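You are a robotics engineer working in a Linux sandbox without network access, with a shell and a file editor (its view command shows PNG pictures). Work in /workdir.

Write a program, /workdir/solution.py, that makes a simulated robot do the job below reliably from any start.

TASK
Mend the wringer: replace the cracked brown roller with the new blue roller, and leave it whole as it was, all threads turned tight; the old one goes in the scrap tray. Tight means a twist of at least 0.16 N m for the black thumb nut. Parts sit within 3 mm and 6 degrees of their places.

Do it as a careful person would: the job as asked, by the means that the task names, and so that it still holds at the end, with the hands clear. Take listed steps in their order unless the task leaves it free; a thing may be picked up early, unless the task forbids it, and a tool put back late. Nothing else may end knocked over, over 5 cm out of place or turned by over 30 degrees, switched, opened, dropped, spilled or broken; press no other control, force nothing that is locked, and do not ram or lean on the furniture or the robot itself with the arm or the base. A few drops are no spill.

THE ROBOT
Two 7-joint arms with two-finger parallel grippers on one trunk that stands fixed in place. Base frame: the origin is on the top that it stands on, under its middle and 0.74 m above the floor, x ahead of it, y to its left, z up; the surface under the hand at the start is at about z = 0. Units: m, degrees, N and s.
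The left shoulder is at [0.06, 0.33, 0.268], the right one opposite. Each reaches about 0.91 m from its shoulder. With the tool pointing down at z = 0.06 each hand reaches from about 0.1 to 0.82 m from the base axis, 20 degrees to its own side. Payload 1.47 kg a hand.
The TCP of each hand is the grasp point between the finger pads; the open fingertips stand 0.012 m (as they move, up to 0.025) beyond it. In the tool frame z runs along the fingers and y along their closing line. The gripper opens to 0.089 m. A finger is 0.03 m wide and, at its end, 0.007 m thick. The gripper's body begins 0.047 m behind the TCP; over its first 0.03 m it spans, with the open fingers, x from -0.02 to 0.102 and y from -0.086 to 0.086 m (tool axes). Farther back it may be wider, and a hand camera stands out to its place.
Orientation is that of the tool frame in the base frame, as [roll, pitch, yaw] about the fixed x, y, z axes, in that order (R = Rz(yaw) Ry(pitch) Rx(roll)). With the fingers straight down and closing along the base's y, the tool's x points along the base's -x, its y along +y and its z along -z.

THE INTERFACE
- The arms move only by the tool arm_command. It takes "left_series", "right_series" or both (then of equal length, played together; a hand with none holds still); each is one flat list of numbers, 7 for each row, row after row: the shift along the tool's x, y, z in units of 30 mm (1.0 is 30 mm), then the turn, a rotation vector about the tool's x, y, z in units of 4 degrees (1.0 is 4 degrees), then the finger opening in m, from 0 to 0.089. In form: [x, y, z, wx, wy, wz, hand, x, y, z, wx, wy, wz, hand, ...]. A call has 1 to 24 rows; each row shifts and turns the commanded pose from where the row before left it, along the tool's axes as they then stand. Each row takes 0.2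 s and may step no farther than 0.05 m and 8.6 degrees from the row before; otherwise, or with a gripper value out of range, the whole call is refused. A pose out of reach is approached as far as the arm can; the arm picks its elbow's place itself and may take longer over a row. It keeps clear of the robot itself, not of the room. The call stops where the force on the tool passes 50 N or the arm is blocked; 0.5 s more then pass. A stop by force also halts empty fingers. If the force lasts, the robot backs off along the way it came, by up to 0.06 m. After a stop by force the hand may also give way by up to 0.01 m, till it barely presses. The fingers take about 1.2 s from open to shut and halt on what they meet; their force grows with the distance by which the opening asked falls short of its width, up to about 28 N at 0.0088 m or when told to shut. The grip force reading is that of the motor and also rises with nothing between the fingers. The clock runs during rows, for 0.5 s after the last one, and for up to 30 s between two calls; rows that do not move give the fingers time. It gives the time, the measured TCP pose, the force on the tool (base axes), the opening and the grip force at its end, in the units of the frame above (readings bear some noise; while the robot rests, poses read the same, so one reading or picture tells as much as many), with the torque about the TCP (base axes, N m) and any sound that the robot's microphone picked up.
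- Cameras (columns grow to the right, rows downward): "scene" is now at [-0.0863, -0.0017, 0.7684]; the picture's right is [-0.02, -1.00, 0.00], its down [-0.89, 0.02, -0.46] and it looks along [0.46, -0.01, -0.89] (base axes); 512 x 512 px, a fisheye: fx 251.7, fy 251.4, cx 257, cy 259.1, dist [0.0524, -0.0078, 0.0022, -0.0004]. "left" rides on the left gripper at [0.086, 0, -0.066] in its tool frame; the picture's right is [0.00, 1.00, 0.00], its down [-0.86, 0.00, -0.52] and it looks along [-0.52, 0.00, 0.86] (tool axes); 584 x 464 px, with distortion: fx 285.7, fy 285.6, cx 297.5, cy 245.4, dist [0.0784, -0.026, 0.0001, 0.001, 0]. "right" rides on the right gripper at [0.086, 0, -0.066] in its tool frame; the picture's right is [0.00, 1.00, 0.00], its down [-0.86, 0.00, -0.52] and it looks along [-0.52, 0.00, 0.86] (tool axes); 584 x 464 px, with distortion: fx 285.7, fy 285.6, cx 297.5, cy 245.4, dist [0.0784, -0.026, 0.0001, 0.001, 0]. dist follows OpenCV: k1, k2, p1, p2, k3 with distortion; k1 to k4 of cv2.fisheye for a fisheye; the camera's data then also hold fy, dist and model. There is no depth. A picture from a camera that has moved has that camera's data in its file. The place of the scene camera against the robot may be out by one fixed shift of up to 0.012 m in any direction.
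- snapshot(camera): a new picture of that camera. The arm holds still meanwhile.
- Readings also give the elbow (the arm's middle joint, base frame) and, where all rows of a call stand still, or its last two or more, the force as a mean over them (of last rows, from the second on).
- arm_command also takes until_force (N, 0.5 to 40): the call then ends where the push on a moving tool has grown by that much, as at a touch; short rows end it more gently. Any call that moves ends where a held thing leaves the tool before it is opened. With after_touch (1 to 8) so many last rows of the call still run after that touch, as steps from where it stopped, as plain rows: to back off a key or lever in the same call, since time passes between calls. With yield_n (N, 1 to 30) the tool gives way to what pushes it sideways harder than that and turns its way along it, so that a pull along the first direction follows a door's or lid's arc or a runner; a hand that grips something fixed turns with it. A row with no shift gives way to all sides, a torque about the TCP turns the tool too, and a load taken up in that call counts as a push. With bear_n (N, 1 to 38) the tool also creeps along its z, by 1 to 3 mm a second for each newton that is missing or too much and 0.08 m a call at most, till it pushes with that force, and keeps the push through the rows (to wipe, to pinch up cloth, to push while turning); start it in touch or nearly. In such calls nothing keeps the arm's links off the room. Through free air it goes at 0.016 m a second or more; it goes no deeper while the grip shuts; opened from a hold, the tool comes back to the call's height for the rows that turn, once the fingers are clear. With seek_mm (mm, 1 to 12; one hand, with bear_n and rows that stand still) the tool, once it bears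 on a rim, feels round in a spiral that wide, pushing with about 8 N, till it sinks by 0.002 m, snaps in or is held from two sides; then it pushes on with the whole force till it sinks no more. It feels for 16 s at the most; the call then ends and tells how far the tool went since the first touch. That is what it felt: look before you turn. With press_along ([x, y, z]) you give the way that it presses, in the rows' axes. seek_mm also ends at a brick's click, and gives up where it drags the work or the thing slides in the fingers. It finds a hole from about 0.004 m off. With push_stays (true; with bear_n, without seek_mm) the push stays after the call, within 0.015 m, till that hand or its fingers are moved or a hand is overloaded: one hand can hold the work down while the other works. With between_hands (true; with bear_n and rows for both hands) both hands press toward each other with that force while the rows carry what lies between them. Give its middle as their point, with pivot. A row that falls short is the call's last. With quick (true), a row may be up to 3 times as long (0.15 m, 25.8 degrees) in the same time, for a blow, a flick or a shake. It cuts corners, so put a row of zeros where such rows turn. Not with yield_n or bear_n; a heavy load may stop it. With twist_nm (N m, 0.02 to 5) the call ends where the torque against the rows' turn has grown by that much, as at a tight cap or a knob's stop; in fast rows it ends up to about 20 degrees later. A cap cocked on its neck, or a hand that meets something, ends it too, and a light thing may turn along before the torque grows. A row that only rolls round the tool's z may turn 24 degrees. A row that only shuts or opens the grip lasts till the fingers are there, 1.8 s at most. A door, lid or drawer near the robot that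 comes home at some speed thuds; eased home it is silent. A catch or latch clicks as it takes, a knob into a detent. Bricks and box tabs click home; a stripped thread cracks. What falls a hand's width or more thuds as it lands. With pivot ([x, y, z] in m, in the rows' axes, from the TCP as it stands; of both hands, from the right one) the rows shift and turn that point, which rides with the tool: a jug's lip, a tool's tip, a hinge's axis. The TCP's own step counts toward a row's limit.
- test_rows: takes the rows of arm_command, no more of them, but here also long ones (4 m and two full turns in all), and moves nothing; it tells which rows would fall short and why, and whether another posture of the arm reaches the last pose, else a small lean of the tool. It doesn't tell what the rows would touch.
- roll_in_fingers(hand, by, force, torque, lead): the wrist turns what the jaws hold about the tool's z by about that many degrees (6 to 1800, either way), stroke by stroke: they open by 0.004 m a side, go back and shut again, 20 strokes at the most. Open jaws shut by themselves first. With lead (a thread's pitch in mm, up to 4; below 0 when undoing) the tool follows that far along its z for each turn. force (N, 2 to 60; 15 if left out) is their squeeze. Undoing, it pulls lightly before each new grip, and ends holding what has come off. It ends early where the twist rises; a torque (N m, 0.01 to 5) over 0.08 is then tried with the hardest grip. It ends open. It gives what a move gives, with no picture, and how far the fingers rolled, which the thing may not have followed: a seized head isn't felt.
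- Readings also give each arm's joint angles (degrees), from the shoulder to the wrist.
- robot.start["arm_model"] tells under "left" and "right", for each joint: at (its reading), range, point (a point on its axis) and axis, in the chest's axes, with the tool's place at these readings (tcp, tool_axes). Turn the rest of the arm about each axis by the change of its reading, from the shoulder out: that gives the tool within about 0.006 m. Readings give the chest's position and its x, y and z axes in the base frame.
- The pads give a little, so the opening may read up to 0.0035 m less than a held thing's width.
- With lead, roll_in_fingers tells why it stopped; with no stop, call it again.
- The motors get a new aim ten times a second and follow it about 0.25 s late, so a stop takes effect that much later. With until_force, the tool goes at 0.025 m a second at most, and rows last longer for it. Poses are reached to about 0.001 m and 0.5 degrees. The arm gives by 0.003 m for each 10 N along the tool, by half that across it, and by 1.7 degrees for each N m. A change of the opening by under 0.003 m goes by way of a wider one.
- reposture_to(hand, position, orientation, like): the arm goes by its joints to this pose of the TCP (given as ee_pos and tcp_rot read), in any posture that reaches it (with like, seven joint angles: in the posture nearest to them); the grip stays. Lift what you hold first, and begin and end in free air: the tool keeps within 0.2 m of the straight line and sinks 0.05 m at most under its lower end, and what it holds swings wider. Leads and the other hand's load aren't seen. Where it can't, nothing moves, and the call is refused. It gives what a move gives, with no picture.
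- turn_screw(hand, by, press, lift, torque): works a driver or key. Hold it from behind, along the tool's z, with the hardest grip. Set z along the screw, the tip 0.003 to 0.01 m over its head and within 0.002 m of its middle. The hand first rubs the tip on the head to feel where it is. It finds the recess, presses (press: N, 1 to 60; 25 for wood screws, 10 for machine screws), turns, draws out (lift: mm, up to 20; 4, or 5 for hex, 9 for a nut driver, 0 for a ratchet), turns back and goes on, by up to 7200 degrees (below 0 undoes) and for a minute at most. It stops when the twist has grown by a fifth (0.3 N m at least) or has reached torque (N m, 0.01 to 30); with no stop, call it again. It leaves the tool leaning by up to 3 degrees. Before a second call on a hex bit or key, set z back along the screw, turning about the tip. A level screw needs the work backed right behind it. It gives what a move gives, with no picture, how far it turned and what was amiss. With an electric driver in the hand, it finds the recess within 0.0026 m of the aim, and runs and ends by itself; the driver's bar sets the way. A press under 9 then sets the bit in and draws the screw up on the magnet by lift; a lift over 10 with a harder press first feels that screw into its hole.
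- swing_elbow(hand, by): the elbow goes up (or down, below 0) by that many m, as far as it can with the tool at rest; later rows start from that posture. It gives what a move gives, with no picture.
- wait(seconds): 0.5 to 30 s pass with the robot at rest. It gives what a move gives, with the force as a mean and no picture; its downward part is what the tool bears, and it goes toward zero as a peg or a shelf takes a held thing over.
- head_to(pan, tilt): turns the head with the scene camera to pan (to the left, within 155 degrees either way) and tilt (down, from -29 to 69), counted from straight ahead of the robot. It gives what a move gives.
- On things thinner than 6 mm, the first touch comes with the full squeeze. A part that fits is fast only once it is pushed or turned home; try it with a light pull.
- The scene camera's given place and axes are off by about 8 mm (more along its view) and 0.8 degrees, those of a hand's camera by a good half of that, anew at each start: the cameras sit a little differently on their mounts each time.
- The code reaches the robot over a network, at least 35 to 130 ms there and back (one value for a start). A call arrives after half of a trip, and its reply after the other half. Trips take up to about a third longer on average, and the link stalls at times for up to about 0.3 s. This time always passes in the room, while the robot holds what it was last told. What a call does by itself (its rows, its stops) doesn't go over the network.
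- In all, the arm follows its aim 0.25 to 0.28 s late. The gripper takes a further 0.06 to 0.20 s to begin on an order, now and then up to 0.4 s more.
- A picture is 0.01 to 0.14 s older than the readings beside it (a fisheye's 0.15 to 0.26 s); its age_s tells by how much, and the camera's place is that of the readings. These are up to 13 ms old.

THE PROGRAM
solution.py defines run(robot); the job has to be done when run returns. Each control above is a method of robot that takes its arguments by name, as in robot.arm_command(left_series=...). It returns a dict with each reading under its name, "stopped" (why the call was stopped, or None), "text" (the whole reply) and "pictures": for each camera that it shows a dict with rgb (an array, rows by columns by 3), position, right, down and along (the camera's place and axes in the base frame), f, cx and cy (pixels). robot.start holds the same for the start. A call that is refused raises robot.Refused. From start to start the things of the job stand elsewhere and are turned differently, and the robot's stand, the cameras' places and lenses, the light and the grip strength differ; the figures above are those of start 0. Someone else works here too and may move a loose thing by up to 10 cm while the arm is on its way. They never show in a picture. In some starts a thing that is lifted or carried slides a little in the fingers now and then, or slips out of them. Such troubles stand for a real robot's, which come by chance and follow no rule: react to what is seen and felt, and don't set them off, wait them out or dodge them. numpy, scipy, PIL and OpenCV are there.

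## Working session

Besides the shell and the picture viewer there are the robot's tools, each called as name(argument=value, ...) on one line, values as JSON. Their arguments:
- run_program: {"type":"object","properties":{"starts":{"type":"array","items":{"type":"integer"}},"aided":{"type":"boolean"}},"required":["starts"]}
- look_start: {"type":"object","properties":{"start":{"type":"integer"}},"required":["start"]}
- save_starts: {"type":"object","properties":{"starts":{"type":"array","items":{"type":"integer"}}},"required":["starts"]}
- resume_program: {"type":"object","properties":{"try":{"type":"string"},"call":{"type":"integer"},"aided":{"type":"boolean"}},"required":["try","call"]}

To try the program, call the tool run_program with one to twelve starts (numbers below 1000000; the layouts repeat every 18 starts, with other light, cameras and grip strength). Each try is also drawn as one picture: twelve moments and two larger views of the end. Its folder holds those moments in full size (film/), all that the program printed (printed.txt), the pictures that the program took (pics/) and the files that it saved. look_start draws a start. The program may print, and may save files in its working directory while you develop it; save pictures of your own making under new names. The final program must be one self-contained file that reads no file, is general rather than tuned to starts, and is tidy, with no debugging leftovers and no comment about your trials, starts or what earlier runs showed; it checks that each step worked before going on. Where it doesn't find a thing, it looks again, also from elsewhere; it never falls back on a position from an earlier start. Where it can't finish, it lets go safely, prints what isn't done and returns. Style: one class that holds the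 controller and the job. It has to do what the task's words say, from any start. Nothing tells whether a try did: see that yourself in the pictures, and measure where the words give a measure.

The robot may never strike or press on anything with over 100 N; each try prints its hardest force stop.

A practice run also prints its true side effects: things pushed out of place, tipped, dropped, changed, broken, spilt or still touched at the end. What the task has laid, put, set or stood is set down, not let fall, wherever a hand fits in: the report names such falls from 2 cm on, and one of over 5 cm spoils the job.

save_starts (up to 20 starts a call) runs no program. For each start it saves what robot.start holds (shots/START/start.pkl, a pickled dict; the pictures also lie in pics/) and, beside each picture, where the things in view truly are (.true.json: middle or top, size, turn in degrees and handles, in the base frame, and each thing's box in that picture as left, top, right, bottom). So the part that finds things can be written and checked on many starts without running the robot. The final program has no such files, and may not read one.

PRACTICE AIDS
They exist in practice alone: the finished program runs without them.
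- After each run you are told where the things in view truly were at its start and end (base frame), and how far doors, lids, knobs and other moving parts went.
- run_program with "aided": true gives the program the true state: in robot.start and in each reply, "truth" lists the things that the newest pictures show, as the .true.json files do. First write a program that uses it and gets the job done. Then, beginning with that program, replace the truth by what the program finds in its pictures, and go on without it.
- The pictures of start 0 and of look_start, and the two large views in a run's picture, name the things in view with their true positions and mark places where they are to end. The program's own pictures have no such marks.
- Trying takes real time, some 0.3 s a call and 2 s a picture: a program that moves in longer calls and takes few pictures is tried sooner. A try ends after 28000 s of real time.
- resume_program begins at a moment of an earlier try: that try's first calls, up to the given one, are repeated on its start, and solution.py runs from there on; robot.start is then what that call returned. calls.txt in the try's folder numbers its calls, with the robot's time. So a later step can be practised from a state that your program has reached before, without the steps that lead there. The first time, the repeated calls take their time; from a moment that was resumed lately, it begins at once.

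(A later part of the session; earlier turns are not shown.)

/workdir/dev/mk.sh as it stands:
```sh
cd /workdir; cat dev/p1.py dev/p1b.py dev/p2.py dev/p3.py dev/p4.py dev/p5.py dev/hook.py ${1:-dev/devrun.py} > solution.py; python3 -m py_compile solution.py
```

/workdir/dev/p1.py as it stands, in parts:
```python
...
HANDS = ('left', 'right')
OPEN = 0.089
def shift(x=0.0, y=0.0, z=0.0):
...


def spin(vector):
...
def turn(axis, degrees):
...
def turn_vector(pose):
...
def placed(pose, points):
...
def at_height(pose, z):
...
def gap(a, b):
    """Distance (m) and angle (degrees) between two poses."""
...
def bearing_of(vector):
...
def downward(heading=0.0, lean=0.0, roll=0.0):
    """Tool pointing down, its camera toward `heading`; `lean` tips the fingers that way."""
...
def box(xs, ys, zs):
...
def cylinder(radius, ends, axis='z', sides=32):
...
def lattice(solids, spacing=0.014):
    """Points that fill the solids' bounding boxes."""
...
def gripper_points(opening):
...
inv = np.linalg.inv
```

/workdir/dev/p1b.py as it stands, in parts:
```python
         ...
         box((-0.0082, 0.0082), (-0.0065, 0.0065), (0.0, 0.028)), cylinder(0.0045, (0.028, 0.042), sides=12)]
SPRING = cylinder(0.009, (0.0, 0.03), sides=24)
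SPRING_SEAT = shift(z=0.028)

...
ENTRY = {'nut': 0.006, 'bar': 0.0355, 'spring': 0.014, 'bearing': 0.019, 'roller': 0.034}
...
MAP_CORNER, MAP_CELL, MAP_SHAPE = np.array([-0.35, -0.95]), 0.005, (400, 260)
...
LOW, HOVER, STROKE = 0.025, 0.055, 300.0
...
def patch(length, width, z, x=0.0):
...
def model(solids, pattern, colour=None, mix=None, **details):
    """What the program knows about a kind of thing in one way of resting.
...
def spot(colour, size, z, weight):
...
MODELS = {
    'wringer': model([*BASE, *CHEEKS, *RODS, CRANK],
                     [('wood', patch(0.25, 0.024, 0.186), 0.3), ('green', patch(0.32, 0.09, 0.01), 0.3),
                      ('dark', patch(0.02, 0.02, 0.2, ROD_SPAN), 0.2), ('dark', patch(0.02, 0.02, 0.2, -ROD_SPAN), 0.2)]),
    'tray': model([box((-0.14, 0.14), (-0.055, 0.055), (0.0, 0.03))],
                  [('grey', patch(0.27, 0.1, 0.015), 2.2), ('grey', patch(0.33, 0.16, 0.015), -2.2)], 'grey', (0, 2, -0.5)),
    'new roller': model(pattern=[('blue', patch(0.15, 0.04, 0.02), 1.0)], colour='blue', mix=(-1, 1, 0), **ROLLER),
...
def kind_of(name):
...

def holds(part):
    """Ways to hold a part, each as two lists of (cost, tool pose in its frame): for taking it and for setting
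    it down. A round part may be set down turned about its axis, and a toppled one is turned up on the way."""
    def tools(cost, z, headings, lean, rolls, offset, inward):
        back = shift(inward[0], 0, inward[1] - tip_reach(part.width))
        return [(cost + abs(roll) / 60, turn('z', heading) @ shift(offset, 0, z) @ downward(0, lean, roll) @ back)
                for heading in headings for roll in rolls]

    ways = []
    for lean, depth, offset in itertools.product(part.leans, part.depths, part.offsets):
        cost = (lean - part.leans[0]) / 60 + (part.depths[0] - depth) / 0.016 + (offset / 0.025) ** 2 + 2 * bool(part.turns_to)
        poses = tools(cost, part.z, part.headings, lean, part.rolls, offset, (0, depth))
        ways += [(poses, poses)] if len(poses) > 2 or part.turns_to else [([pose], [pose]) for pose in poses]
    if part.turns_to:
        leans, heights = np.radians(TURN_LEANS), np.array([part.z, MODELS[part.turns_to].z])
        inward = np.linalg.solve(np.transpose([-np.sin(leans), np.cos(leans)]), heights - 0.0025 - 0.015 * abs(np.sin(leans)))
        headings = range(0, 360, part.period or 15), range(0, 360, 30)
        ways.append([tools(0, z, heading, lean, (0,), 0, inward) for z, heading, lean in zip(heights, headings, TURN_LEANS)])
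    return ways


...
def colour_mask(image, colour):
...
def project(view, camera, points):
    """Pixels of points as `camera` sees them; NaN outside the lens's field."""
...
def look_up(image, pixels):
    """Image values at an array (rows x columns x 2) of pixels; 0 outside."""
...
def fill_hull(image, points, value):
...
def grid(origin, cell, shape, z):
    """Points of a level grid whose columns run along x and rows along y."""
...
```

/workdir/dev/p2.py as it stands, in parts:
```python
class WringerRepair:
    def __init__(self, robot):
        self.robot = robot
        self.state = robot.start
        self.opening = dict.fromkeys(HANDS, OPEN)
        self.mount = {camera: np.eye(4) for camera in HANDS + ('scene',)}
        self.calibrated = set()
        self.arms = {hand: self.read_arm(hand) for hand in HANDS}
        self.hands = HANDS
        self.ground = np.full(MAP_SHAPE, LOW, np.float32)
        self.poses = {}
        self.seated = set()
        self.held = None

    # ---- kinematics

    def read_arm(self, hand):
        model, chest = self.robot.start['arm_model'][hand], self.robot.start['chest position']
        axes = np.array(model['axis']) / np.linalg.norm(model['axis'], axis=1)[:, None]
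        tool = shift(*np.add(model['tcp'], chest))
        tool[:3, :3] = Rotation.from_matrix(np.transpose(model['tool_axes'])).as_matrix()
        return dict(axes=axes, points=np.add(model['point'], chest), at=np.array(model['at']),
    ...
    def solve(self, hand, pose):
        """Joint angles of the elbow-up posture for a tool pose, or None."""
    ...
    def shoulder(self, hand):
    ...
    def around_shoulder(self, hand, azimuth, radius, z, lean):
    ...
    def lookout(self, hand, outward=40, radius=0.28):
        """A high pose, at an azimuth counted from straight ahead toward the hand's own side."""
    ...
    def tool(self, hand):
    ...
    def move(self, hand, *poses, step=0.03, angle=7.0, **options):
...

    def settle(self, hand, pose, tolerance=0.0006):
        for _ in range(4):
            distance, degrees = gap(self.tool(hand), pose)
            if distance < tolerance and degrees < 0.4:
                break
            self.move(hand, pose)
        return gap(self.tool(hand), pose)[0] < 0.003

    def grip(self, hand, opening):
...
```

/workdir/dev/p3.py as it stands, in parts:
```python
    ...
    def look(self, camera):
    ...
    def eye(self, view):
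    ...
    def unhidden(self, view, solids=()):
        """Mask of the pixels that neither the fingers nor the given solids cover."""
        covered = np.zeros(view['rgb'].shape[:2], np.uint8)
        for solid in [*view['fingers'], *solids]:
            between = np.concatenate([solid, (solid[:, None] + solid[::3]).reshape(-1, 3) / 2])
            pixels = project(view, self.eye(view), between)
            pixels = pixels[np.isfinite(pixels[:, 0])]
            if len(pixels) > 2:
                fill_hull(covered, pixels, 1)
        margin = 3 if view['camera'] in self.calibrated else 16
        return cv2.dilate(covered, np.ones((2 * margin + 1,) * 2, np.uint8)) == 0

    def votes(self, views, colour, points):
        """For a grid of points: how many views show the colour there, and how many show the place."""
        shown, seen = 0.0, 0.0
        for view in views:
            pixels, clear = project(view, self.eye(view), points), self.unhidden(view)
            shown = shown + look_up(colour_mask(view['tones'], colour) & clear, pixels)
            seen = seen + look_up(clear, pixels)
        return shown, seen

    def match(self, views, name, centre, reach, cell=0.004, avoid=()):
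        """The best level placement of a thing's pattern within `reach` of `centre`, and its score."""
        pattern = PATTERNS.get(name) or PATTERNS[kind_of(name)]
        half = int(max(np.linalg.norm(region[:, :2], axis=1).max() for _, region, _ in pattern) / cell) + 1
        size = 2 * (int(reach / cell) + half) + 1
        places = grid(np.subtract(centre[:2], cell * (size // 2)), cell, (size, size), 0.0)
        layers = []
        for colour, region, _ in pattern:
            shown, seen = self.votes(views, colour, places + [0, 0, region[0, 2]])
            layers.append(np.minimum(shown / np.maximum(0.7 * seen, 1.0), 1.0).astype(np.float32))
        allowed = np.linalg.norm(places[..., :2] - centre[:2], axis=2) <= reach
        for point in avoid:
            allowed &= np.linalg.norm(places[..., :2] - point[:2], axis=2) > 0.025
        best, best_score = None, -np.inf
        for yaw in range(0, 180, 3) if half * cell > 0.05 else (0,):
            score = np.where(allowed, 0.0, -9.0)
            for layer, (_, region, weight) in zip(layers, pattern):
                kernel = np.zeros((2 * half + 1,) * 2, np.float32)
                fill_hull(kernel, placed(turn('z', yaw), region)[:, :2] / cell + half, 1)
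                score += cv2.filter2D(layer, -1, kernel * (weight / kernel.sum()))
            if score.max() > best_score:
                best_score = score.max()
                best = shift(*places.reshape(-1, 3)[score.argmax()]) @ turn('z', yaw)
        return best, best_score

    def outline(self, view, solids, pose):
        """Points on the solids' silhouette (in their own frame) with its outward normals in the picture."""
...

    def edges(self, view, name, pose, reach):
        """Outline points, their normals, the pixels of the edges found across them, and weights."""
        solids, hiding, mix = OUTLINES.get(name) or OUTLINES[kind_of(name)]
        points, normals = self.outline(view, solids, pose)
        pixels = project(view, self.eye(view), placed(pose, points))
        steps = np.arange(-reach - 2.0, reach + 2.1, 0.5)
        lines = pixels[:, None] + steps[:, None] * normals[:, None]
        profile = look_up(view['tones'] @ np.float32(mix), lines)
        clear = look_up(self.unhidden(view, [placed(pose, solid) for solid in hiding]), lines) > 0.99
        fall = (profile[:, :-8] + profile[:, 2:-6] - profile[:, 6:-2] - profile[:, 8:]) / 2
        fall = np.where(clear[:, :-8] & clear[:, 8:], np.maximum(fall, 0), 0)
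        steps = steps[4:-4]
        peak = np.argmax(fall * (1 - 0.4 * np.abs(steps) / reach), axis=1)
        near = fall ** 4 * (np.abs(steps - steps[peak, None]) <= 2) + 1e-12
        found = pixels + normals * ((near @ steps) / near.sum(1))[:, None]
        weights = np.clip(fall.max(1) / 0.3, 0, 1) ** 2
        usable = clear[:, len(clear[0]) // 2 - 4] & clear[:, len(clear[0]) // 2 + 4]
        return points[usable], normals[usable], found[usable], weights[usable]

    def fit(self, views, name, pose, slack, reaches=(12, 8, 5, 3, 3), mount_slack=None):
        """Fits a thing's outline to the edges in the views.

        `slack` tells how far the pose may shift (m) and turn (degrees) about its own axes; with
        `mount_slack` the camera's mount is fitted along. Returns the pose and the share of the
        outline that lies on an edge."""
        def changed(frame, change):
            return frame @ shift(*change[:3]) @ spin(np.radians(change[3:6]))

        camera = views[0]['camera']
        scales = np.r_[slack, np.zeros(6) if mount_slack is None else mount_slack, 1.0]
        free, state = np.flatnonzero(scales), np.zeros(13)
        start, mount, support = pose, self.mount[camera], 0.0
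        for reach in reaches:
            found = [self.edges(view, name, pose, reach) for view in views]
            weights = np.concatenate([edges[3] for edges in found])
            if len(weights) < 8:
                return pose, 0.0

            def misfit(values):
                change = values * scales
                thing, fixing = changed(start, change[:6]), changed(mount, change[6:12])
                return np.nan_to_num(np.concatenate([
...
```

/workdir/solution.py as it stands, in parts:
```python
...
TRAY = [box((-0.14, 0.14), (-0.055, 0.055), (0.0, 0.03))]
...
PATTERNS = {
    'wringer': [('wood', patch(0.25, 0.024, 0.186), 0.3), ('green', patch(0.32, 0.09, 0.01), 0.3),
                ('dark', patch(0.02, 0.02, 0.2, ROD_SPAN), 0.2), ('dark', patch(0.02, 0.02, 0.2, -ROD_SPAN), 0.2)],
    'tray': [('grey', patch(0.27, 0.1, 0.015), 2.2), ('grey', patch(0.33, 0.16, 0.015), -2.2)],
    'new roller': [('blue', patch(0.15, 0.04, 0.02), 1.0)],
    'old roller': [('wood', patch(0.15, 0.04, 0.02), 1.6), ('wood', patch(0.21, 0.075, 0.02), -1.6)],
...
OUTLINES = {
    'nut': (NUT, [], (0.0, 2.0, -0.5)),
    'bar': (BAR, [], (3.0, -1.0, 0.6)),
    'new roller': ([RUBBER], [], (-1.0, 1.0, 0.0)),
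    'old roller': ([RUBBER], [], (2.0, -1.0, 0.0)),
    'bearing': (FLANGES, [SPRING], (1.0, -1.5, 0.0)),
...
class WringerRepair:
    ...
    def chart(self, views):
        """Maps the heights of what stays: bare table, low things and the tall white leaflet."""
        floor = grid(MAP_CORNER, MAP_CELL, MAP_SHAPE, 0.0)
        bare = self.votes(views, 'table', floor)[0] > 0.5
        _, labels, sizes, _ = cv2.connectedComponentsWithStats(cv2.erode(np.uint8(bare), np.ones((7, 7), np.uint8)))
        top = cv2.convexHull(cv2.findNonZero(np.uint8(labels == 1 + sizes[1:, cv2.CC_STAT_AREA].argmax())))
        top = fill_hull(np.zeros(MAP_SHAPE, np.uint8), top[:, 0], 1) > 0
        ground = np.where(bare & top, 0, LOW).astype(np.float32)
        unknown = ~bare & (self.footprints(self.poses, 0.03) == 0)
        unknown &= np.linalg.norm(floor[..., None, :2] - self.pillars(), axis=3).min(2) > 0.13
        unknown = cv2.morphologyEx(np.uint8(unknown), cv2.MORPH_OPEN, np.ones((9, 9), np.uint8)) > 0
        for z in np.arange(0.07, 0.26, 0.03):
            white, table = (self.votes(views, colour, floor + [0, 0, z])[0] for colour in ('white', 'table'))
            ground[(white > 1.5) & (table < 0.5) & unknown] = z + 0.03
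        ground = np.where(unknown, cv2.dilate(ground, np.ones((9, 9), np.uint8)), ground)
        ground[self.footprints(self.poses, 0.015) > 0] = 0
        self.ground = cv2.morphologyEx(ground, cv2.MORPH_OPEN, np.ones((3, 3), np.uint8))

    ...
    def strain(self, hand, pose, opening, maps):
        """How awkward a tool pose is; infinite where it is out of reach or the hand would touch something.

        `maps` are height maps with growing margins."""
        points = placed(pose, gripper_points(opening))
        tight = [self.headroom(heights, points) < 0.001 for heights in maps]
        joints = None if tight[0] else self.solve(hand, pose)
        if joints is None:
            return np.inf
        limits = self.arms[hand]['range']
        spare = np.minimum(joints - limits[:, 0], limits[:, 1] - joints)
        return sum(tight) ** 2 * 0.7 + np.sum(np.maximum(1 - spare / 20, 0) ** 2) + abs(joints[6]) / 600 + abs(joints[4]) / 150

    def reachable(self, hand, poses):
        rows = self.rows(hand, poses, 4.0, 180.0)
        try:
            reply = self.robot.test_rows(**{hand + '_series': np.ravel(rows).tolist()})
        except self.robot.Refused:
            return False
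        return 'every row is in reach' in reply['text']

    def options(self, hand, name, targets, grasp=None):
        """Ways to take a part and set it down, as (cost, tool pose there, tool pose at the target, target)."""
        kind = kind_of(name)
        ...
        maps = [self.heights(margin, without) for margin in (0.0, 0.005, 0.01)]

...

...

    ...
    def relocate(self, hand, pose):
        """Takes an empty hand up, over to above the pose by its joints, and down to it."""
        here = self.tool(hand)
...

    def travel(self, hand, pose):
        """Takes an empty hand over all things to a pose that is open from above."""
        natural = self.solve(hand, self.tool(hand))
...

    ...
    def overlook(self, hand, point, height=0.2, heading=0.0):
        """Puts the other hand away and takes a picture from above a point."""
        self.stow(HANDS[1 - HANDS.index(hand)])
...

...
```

```bash
cd /workdir && cp -r dev dev_old1 && python3 - <<'EOF'
import re
def sub(path, old, new, count=1):
    s=open(path).read()
    assert old in s, (path, old[:60])
    open(path,'w').write(s.replace(old,new,count))

# ---- p1b
sub('dev/p1b.py', """SPRING = cylinder(0.009, (0.0, 0.03), sides=24)
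""", """TRAY = [box((-0.14, 0.14), (-0.055, 0.055), (0.0, 0.004)),
        *(box((-0.14, 0.14), (0.053 * side, 0.055 * side), (0.0, 0.03)) for side in (1, -1)),
        *(box((0.138 * side, 0.14 * side), (-0.055, 0.055), (0.0, 0.03)) for side in (1, -1))]
SPRING = cylinder(0.009, (0.0, 0.03), sides=24)
""")
sub('dev/p1b.py', """    'tray': model([box((-0.14, 0.14), (-0.055, 0.055), (0.0, 0.03))],
                  [('grey', patch(0.27, 0.1, 0.015), 2.2), ('grey', patch(0.33, 0.16, 0.015), -2.2)], 'grey', (0, 2, -0.5)),""",
"""    'tray': model(TRAY, [('grey', patch(0.27, 0.1, 0.015), 2.2), ('grey', patch(0.33, 0.16, 0.015), -2.2)],
                  'grey', (0, 2, -0.5), outlined=[np.concatenate(TRAY)]),""")
sub('dev/p1b.py', """def holds(part):""", """def is_small(name):
    return kind_of(name) in ('nut', 'bearing', 'spring')


def holds(part):""")

# ---- p2
sub('dev/p2.py', """        self.poses = {}
        self.seated = set()
        self.held = None
""", """        self.poses = {}
        self.resting = {}
        self.seated = set()
        self.lost = set()
        self.misses = []
        self.held = None

    def part(self, name):
        \"\"\"The model of a thing as it rests now.\"\"\"
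        return MODELS[self.resting.get(name, name if name in MODELS else kind_of(name))]
""")
sub('dev/p2.py', """    def settle(self, hand, pose, tolerance=0.0006):
        for _ in range(4):
            distance, degrees = gap(self.tool(hand), pose)
            if distance < tolerance and degrees < 0.4:
                break
            self.move(hand, pose)
        return gap(self.tool(hand), pose)[0] < 0.003
""", """    def steadied(self, hand, pose):
        \"\"\"The pose with the hand's present tilt where that is near enough, as small tilts jog the arm.\"\"\"
        here = self.tool(hand)
        change = turn_vector(inv(here) @ pose)
        if np.degrees(np.linalg.norm(change[:2])) < 0.7:
            change[:2] = 0
        return shift(*(pose - here)[:3, 3]) @ here @ spin(change)

    def settle(self, hand, pose, tolerance=0.0006):
        for _ in range(4):
            aim = self.steadied(hand, pose)
            distance, degrees = gap(self.tool(hand), aim)
            if distance < tolerance and degrees < 0.3:
                break
            self.move(hand, aim)
        return gap(self.tool(hand), pose)[0] < 0.003
""")

# ---- p3
sub('dev/p3.py', """            pixels = project(view, self.eye(view), between)
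            pixels = pixels[np.isfinite(pixels[:, 0])]
            if len(pixels) > 2:
                fill_hull(covered, pixels, 1)
""", """            fill_hull(covered, project(view, self.eye(view), between), 1)
""")
sub('dev/p3.py', """    def votes(self, views, colour, points):""", """    def votes(self, views, colour, points, hiding=()):""")
sub('dev/p3.py', """project(view, self.eye(view), points), self.unhidden(view)
""", """project(view, self.eye(view), points), self.unhidden(view, hiding)
""")
sub('dev/p3.py', """        pattern = PATTERNS.get(name) or PATTERNS[kind_of(name)]
""", """        pattern = self.part(name).pattern
        twins = [placed(pose, solid) for other, pose in self.poses.items() for solid in self.part(other).solids
                 if other != name and other not in self.lost and self.part(other).colour == self.part(name).colour]
""")
sub('dev/p3.py', """places + [0, 0, region[0, 2]])""", """places + [0, 0, region[0, 2]], twins)""")
sub('dev/p3.py', """for yaw in range(0, 180, 3) if half * cell > 0.05 else (0,):""", """for yaw in (0,) if is_small(name) else range(0, 180, 3):""")
sub('dev/p3.py', """    def edges(self, view, name, pose, reach):""", """    def edges(self, view, part, pose, reach):""")
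sub('dev/p3.py', """        solids, hiding, mix = OUTLINES.get(name) or OUTLINES[kind_of(name)]
        points, normals = self.outline(view, solids, pose)""", """        points, normals = self.outline(view, part.outlined, pose)""")
sub('dev/p3.py', "np.float32(mix), lines)", "np.float32(part.mix), lines)")
sub('dev/p3.py', "for solid in hiding]), lines)", "for solid in part.hiding]), lines)")
sub('dev/p3.py', "def fit(self, views, name, pose, slack, reaches", "def fit(self, views, part, pose, slack=None, reaches")
sub('dev/p3.py', "self.edges(view, name, pose, reach)", "self.edges(view, part, pose, reach)")
sub('dev/p3.py', """        `slack` tells how far the pose may shift (m) and turn (degrees) about its own axes; with
        `mount_slack` the camera's mount is fitted along. Returns the pose and the share of the
        outline that lies on an edge.\"\"\"""", """        `slack` tells how far the pose may shift (m) and turn (degrees) about its own axes, by default
        on its level; with `mount_slack` the camera's mount is fitted along. Returns the pose and the
        share of the outline that lies on an edge.\"\"\"""")
sub('dev/p3.py', """        camera = views[0]['camera']
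""", """        camera, slack = views[0]['camera'], slack or (0.01, 0.01, 0, 0, 0, 8 * bool(part.period))
""")
open('dev/p3.py','a').write('''
    def silhouette(self, view, solids, pose):
        image = np.zeros(view['rgb'].shape[:2], np.uint8)
        for solid in solids:
            fill_hull(image, project(view, self.eye(view), placed(pose, solid)), 1)
        return image

    def agreement(self, views, part, pose):
        """How well a thing's silhouette and its colour cover each other in the views, from 0 to 1."""
        both, either = 0, 1
        for view in views:
            drawn, shown = self.silhouette(view, part.outlined, pose), colour_mask(view['tones'], part.colour)
            counted = cv2.dilate(drawn, np.ones((41, 41), np.uint8))
            counted &= self.unhidden(view, [placed(pose, solid) for solid in part.hiding])
            both, either = both + np.sum(drawn & shown & counted), either + np.sum((drawn | shown) & counted)
        return both / either
''')
EOF
cat > dev/p4.py <<'EOF'

    # ---- the room

    def pillars(self):
        return np.array([*map(self.shoulder, HANDS), (0.0, 0.0)])

    def pillar_distance(self, points):
        return np.linalg.norm(points[..., None, :2] - self.pillars(), axis=-1).min(-1)

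    def pillar_gap(self, points):
        """Clearance of points from the robot's columns, which carry wider parts above."""
        return (self.pillar_distance(points) - np.where(points[:, 2] > 0.17, 0.1, 0.06)).min()

    def chart(self, views):
        """Maps the heights of what stays: bare table, low things and the tall white leaflet."""
        floor = grid(MAP_CORNER, MAP_CELL, MAP_SHAPE, 0.0)
        bare = self.votes(views, 'table', floor)[0] > 0.5
        _, labels, sizes, _ = cv2.connectedComponentsWithStats(cv2.erode(np.uint8(bare), np.ones((7, 7), np.uint8)))
        top = cv2.convexHull(cv2.findNonZero(np.uint8(labels == 1 + sizes[1:, cv2.CC_STAT_AREA].argmax())))
        top = fill_hull(np.zeros(MAP_SHAPE, np.uint8), top[:, 0], 1) > 0
        ground = np.where(bare & top, 0, LOW).astype(np.float32)
        unknown = ~bare & (self.footprints(self.poses, 0.03) == 0) & (self.pillar_distance(floor) > 0.13)
        unknown = cv2.morphologyEx(np.uint8(unknown), cv2.MORPH_OPEN, np.ones((9, 9), np.uint8)) > 0
        for z in np.arange(0.07, 0.26, 0.03):
            white, table = (self.votes(views, colour, floor + [0, 0, z])[0] for colour in ('white', 'table'))
            ground[(white > 1.5) & (table < 0.5) & unknown] = z + 0.03
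        ground = np.where(unknown, cv2.dilate(ground, np.ones((9, 9), np.uint8)), ground)
        ground[self.footprints(self.poses, 0.015) > 0] = 0
        self.ground = cv2.morphologyEx(ground, cv2.MORPH_OPEN, np.ones((3, 3), np.uint8))

    def footprints(self, names, margin, ground=None):
        heights = np.zeros(MAP_SHAPE, np.float32) if ground is None else ground
        for name in names:
            for solid in self.part(name).solids:
                points = placed(self.poses[name], solid)
                layer = fill_hull(np.zeros_like(heights), (points[:, :2] - MAP_CORNER) / MAP_CELL, points[:, 2].max())
                heights = np.maximum(heights, layer)
        size = 2 * round(margin / MAP_CELL) + 1
        return cv2.dilate(heights, cv2.getStructuringElement(cv2.MORPH_ELLIPSE, (size, size)))

    def heights(self, margin, without=()):
        return self.footprints([name for name in self.poses if name not in without], margin, self.ground)

    def headroom(self, heights, points):
        cells = np.round((points[:, :2] - MAP_CORNER) / MAP_CELL).astype(int)
        columns, rows = np.clip(cells, 0, np.subtract(MAP_SHAPE[::-1], 1)).T
        return (points[:, 2] - heights[rows, columns]).min()

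    def set_ground(self, place, height):
        """Corrects the low part of the map round a place."""
        near = np.linalg.norm(grid(MAP_CORNER - place[:2], MAP_CELL, MAP_SHAPE, 0.0), axis=2) < 0.05
        self.ground[near & (self.ground <= LOW)] = height

    def parking(self, name, home=None):
        """Free places on the table for a part as (cost, pose), those handiest to `home` first."""
        home, part = self.poses[name] if home is None else home, self.part(name)
        floor = grid(MAP_CORNER, MAP_CELL, MAP_SHAPE, 0.0)
        room = cv2.distanceTransform(np.uint8(self.heights(0.0, [name]) == 0), cv2.DIST_L2, 5) * MAP_CELL
        room = np.minimum(room, self.pillar_distance(floor) - 0.11)
        places = floor[::4, ::4]
        radius = np.linalg.norm(places[..., :2] - self.shoulder(self.hands[0]), axis=2)
        costs = np.linalg.norm(places[..., :2] - home[:2, 3], axis=2) * 4 + np.maximum(abs(radius - 0.42) - 0.12, 0) * 15
        length = 0.0 if is_small(name) else np.ptp(np.concatenate(part.solids)[:, 0])
        spots = []
        for swing in range(-180, 180, 30) if part.period else (0,):
            level = turn('z', bearing_of(home[:3, 0]) + swing)
            spine = placed(level, [[x, 0, 0] for x in np.linspace(-length / 2, length / 2, 9)])
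            clear = np.min([look_up(room, ((places + point)[..., :2] - MAP_CORNER) / MAP_CELL) for point in spine], 0)
            total = np.where(clear > 0.05, costs + abs(swing) / 240 + np.maximum(0.075 - clear, 0) * 20, np.inf)
            while total.min() < 6:
                place = places.reshape(-1, 3)[total.argmin()]
                spots.append((total.min(), shift(*place) @ level))
                total[np.linalg.norm(places - place, axis=2) < 0.035] = np.inf
        return sorted(spots, key=lambda spot: spot[0])[:400]

    # ---- planning

    def route(self, hand, start, end, load=None, without=()):
        """Tool poses from start to end that pass round the shoulder and low over all things, or None.

        `load` holds the points of a carried part in the tool's frame."""
        def polar(pose):
            azimuth, heading = self.azimuth(hand, pose[:3, 3]), self.heading(hand, pose)
            tilt = turn_vector(inv(downward(azimuth + heading)) @ pose)
            return np.array([azimuth, np.linalg.norm(pose[:2, 3] - self.shoulder(hand)), heading, *tilt])

        def misses_pillars(path):
            gaps = [self.pillar_gap(placed(pose, load)) for pose in (start, end, *path)]
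            return min(gaps) > min(0.015, *gaps[:2]) - 0.004

        heights, points = self.heights(0.02, without), gripper_points(self.opening[hand])
        points = points if load is None else np.concatenate([points, load])
        first, last = polar(start), polar(end)
        span = np.abs(last - first)
        count = int(max(span[0] / 3, span[1] / 0.02, (span[0] + span[2]) / 7, span[3:].max() / 0.1)) + 3
        best, best_cost = None, np.inf
        for bulge, timing in itertools.product((0.0, -0.05, 0.05, 0.1, 0.2), (1.0, 0.5, 2.0)):
            level = []
            for share in np.linspace(0, 1, count + int(abs(bulge) / 0.01)):
                azimuth, radius, heading, *tilt = first + (last - first) * share ** np.array([1, 1, timing, 1, 1, 1])
                radius += bulge * np.sin(np.pi * share)
                level.append(shift(*self.shoulder(hand)) @ turn('z', azimuth) @ shift(radius) @ downward(heading) @ spin(tilt))
            needed = np.array([0.018 - self.headroom(heights, placed(pose, points)) for pose in level])
            needed[[0, -1]] = np.maximum(needed[[0, -1]], [start[2, 3], end[2, 3]])
            needed[1:-1] = maximum_filter1d(needed[1:-1], 3)
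            needed = np.minimum(np.maximum.accumulate(needed), np.maximum.accumulate(needed[::-1])[::-1])
            path = [shift(z=z) @ pose for z, pose in zip(needed, level)]
            cost = needed.max() + 0.3 * needed.mean() + 0.3 * abs(bulge) + 0.01 * (timing != 1)
            if cost < best_cost and (load is None or misses_pillars(path)):
                best, best_cost = path, cost
        return best

    def way_out(self, name, tool, seated):
        """Tool poses that lead a part clear of its place; a bearing leaves the wringer sideways."""
        if not seated:
            return [shift(z=0.02) @ tool]
        up = shift(z=ENTRY[kind_of(name)] + 0.008) @ tool
        return [up, shift(*-0.16 * tool[:2, 2]) @ up] if kind_of(name) == 'bearing' else [up]

    def haul(self, hand, name, pick, put, grasp):
        """Tool poses that carry a part, held at `grasp` in the tool's frame, to just above `put`; or None."""
        out = self.way_out(name, pick, name in self.seated)
        back = self.way_out(name, put, in_wringer(put @ grasp))
        path = self.route(hand, out[-1], back[-1], placed(grasp, lattice(self.part(name).solids)), [name])
        return path and [*out, *path, *back[::-1]]

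    def strain(self, hand, pose, opening, maps):
        """How awkward a tool pose is; infinite where it is out of reach or the hand would touch something.

        `maps` are height maps with growing margins."""
        points = placed(pose, gripper_points(opening))
        tight = [self.headroom(heights, points) < 0.001 for heights in maps]
        joints = None if tight[0] else self.solve(hand, pose)
        if joints is None:
            return np.inf
        limits = self.arms[hand]['range']
        spare = np.minimum(joints - limits[:, 0], limits[:, 1] - joints)
        missed = sum(np.allclose(pose, miss, atol=[0.3, 0.3, 0.3, 0.01]) for miss in self.misses)
        posture = np.sum(np.maximum(1 - spare / 20, 0) ** 2) + abs(joints[6]) / 600 + abs(joints[4]) / 150
        return 0.7 * sum(tight) ** 2 + missed + posture

    def reachable(self, hand, poses):
        rows = self.rows(hand, poses, 4.0, 180.0)
        try:
            reply = self.robot.test_rows(**{hand + '_series': np.ravel(rows).tolist()})
        except self.robot.Refused:
            return False
        return 'every row is in reach' in reply['text']

    def options(self, hand, name, targets):
        """Ways to take a part and set it down, as (cost, tool pose there, tool pose at the target, target)."""
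        def rated(pose, tools):
            around = [self.ground] if is_small(name) and in_wringer(pose) else maps
            tools = [(cost + self.strain(hand, pose @ tool, part.opening, around), pose @ tool) for cost, tool in tools]
            return sorted((tool for tool in tools if tool[0] < np.inf), key=lambda tool: tool[0])[:3]

        part, found = self.part(name), []
        maps = [self.heights(margin, [name]) for margin in (0.0, 0.005, 0.01)]
        for taking, setting in holds(part):
            picks = [(0.0, self.tool(hand))] if self.held else rated(self.poses[name], taking)
            if self.held:
                setting = [(0.0, turn('z', yaw) @ inv(self.held[2])) for yaw in range(0, 360, 360 if part.period else 30)]
            puts = ((cost, target, rated(target, setting)) for cost, target in targets if picks)
            for cost, target, tools in itertools.islice((put for put in puts if put[2]), 12):
                found += [(cost + a + b + abs(self.heading(hand, pick) - self.heading(hand, put)) / 500, pick, put, target)
                          for (a, pick), (b, put) in itertools.islice(itertools.product(picks, tools), 0, None, 2)]
            if self.held:
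                break
        return sorted(found, key=lambda option: option[0])

    def plan(self, hand, name, targets):
        """The best option for which the robot confirms the whole way, or None. Short, low ways are preferred."""
        def thinned(path, count):
            return [path[i] for i in np.linspace(0, len(path) - 1, count).round().astype(int)]

        options = self.options(hand, name, targets)
        for first in range(0, min(len(options), 160), 40):
            ways = []
            for cost, pick, put, target in options[first:first + 40]:
                path = self.haul(hand, name, pick, put, inv(pick) @ self.poses[name])
                if path:
                    places = np.array(path)[:, :3, 3]
                    effort = np.linalg.norm(np.diff(places, axis=0), axis=1) @ places[1:, 2]
                    ways.append((cost + 20 * effort, path, pick, put, target))
            for _, path, pick, put, target in sorted(ways, key=lambda way: way[0]):
                there = [] if self.held else thinned(self.route(hand, self.tool(hand), pick), 7) + [pick]
                if self.reachable(hand, [*there, *thinned(path, 14), put]):
                    return pick, put, target
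        return None

    # ---- moving about

    def relocate(self, hand, pose):
        """Takes an empty hand up, over to above the pose by its joints, and down to it."""
        here = self.tool(hand)
        for outward in (0.0, 0.1):
            away = turn('z', self.azimuth(hand, here[:3, 3]))[:3, 0] * outward
            self.move(hand, shift(*away) @ at_height(here, max(here[2, 3], 0.36)), step=0.045)
            if self.tool(hand)[2, 3] > 0.34:
                break
        high = at_height(pose, max(pose[2, 3], 0.36))
        if not self.swing(hand, high):
            self.swing(hand, self.around_shoulder(hand, self.azimuth(hand, pose[:3, 3]), 0.35, 0.38, 0))
            self.move(hand, *self.route(hand, self.tool(hand), pose))
        self.move(hand, pose, step=0.045)

    def travel(self, hand, pose):
        """Takes an empty hand over all things to a pose that is open from above."""
        natural = self.solve(hand, self.tool(hand))
        if natural is not None and np.abs(natural - self.joints(hand)).max() < 25:
            self.move(hand, *self.route(hand, self.tool(hand), pose), pose, step=0.04)
        if gap(self.tool(hand), pose)[0] > 0.006 or gap(self.tool(hand), pose)[1] > 2:
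            self.relocate(hand, pose)
        return gap(self.tool(hand), pose)[0] < 0.006

    def stow(self, hand):
        if gap(self.tool(hand), self.lookout(hand))[0] > 0.02:
            self.relocate(hand, self.lookout(hand))

    def overlook(self, hand, point, height=0.2, heading=0.0):
        """Puts the other hand away and takes a picture from above a point."""
        self.stow(HANDS[1 - HANDS.index(hand)])
        radius = np.clip(np.linalg.norm(point[:2] - self.shoulder(hand)), 0.2 if heading else 0.27, 0.68)
        pose = self.around_shoulder(hand, self.azimuth(hand, point), radius, 0.0, 0)
        pose = pose @ turn('z', -heading) @ turn('y', 0 if heading else min((radius - 0.27) * 150, 20))
        needed = 0.03 - self.headroom(self.heights(0.02), placed(pose, gripper_points(OPEN)))
        self.opening[hand] = OPEN
        self.travel(hand, shift(z=max(needed, point[2] + height)) @ pose)
        return self.look(hand)
EOF
```

```text
(no output)
```

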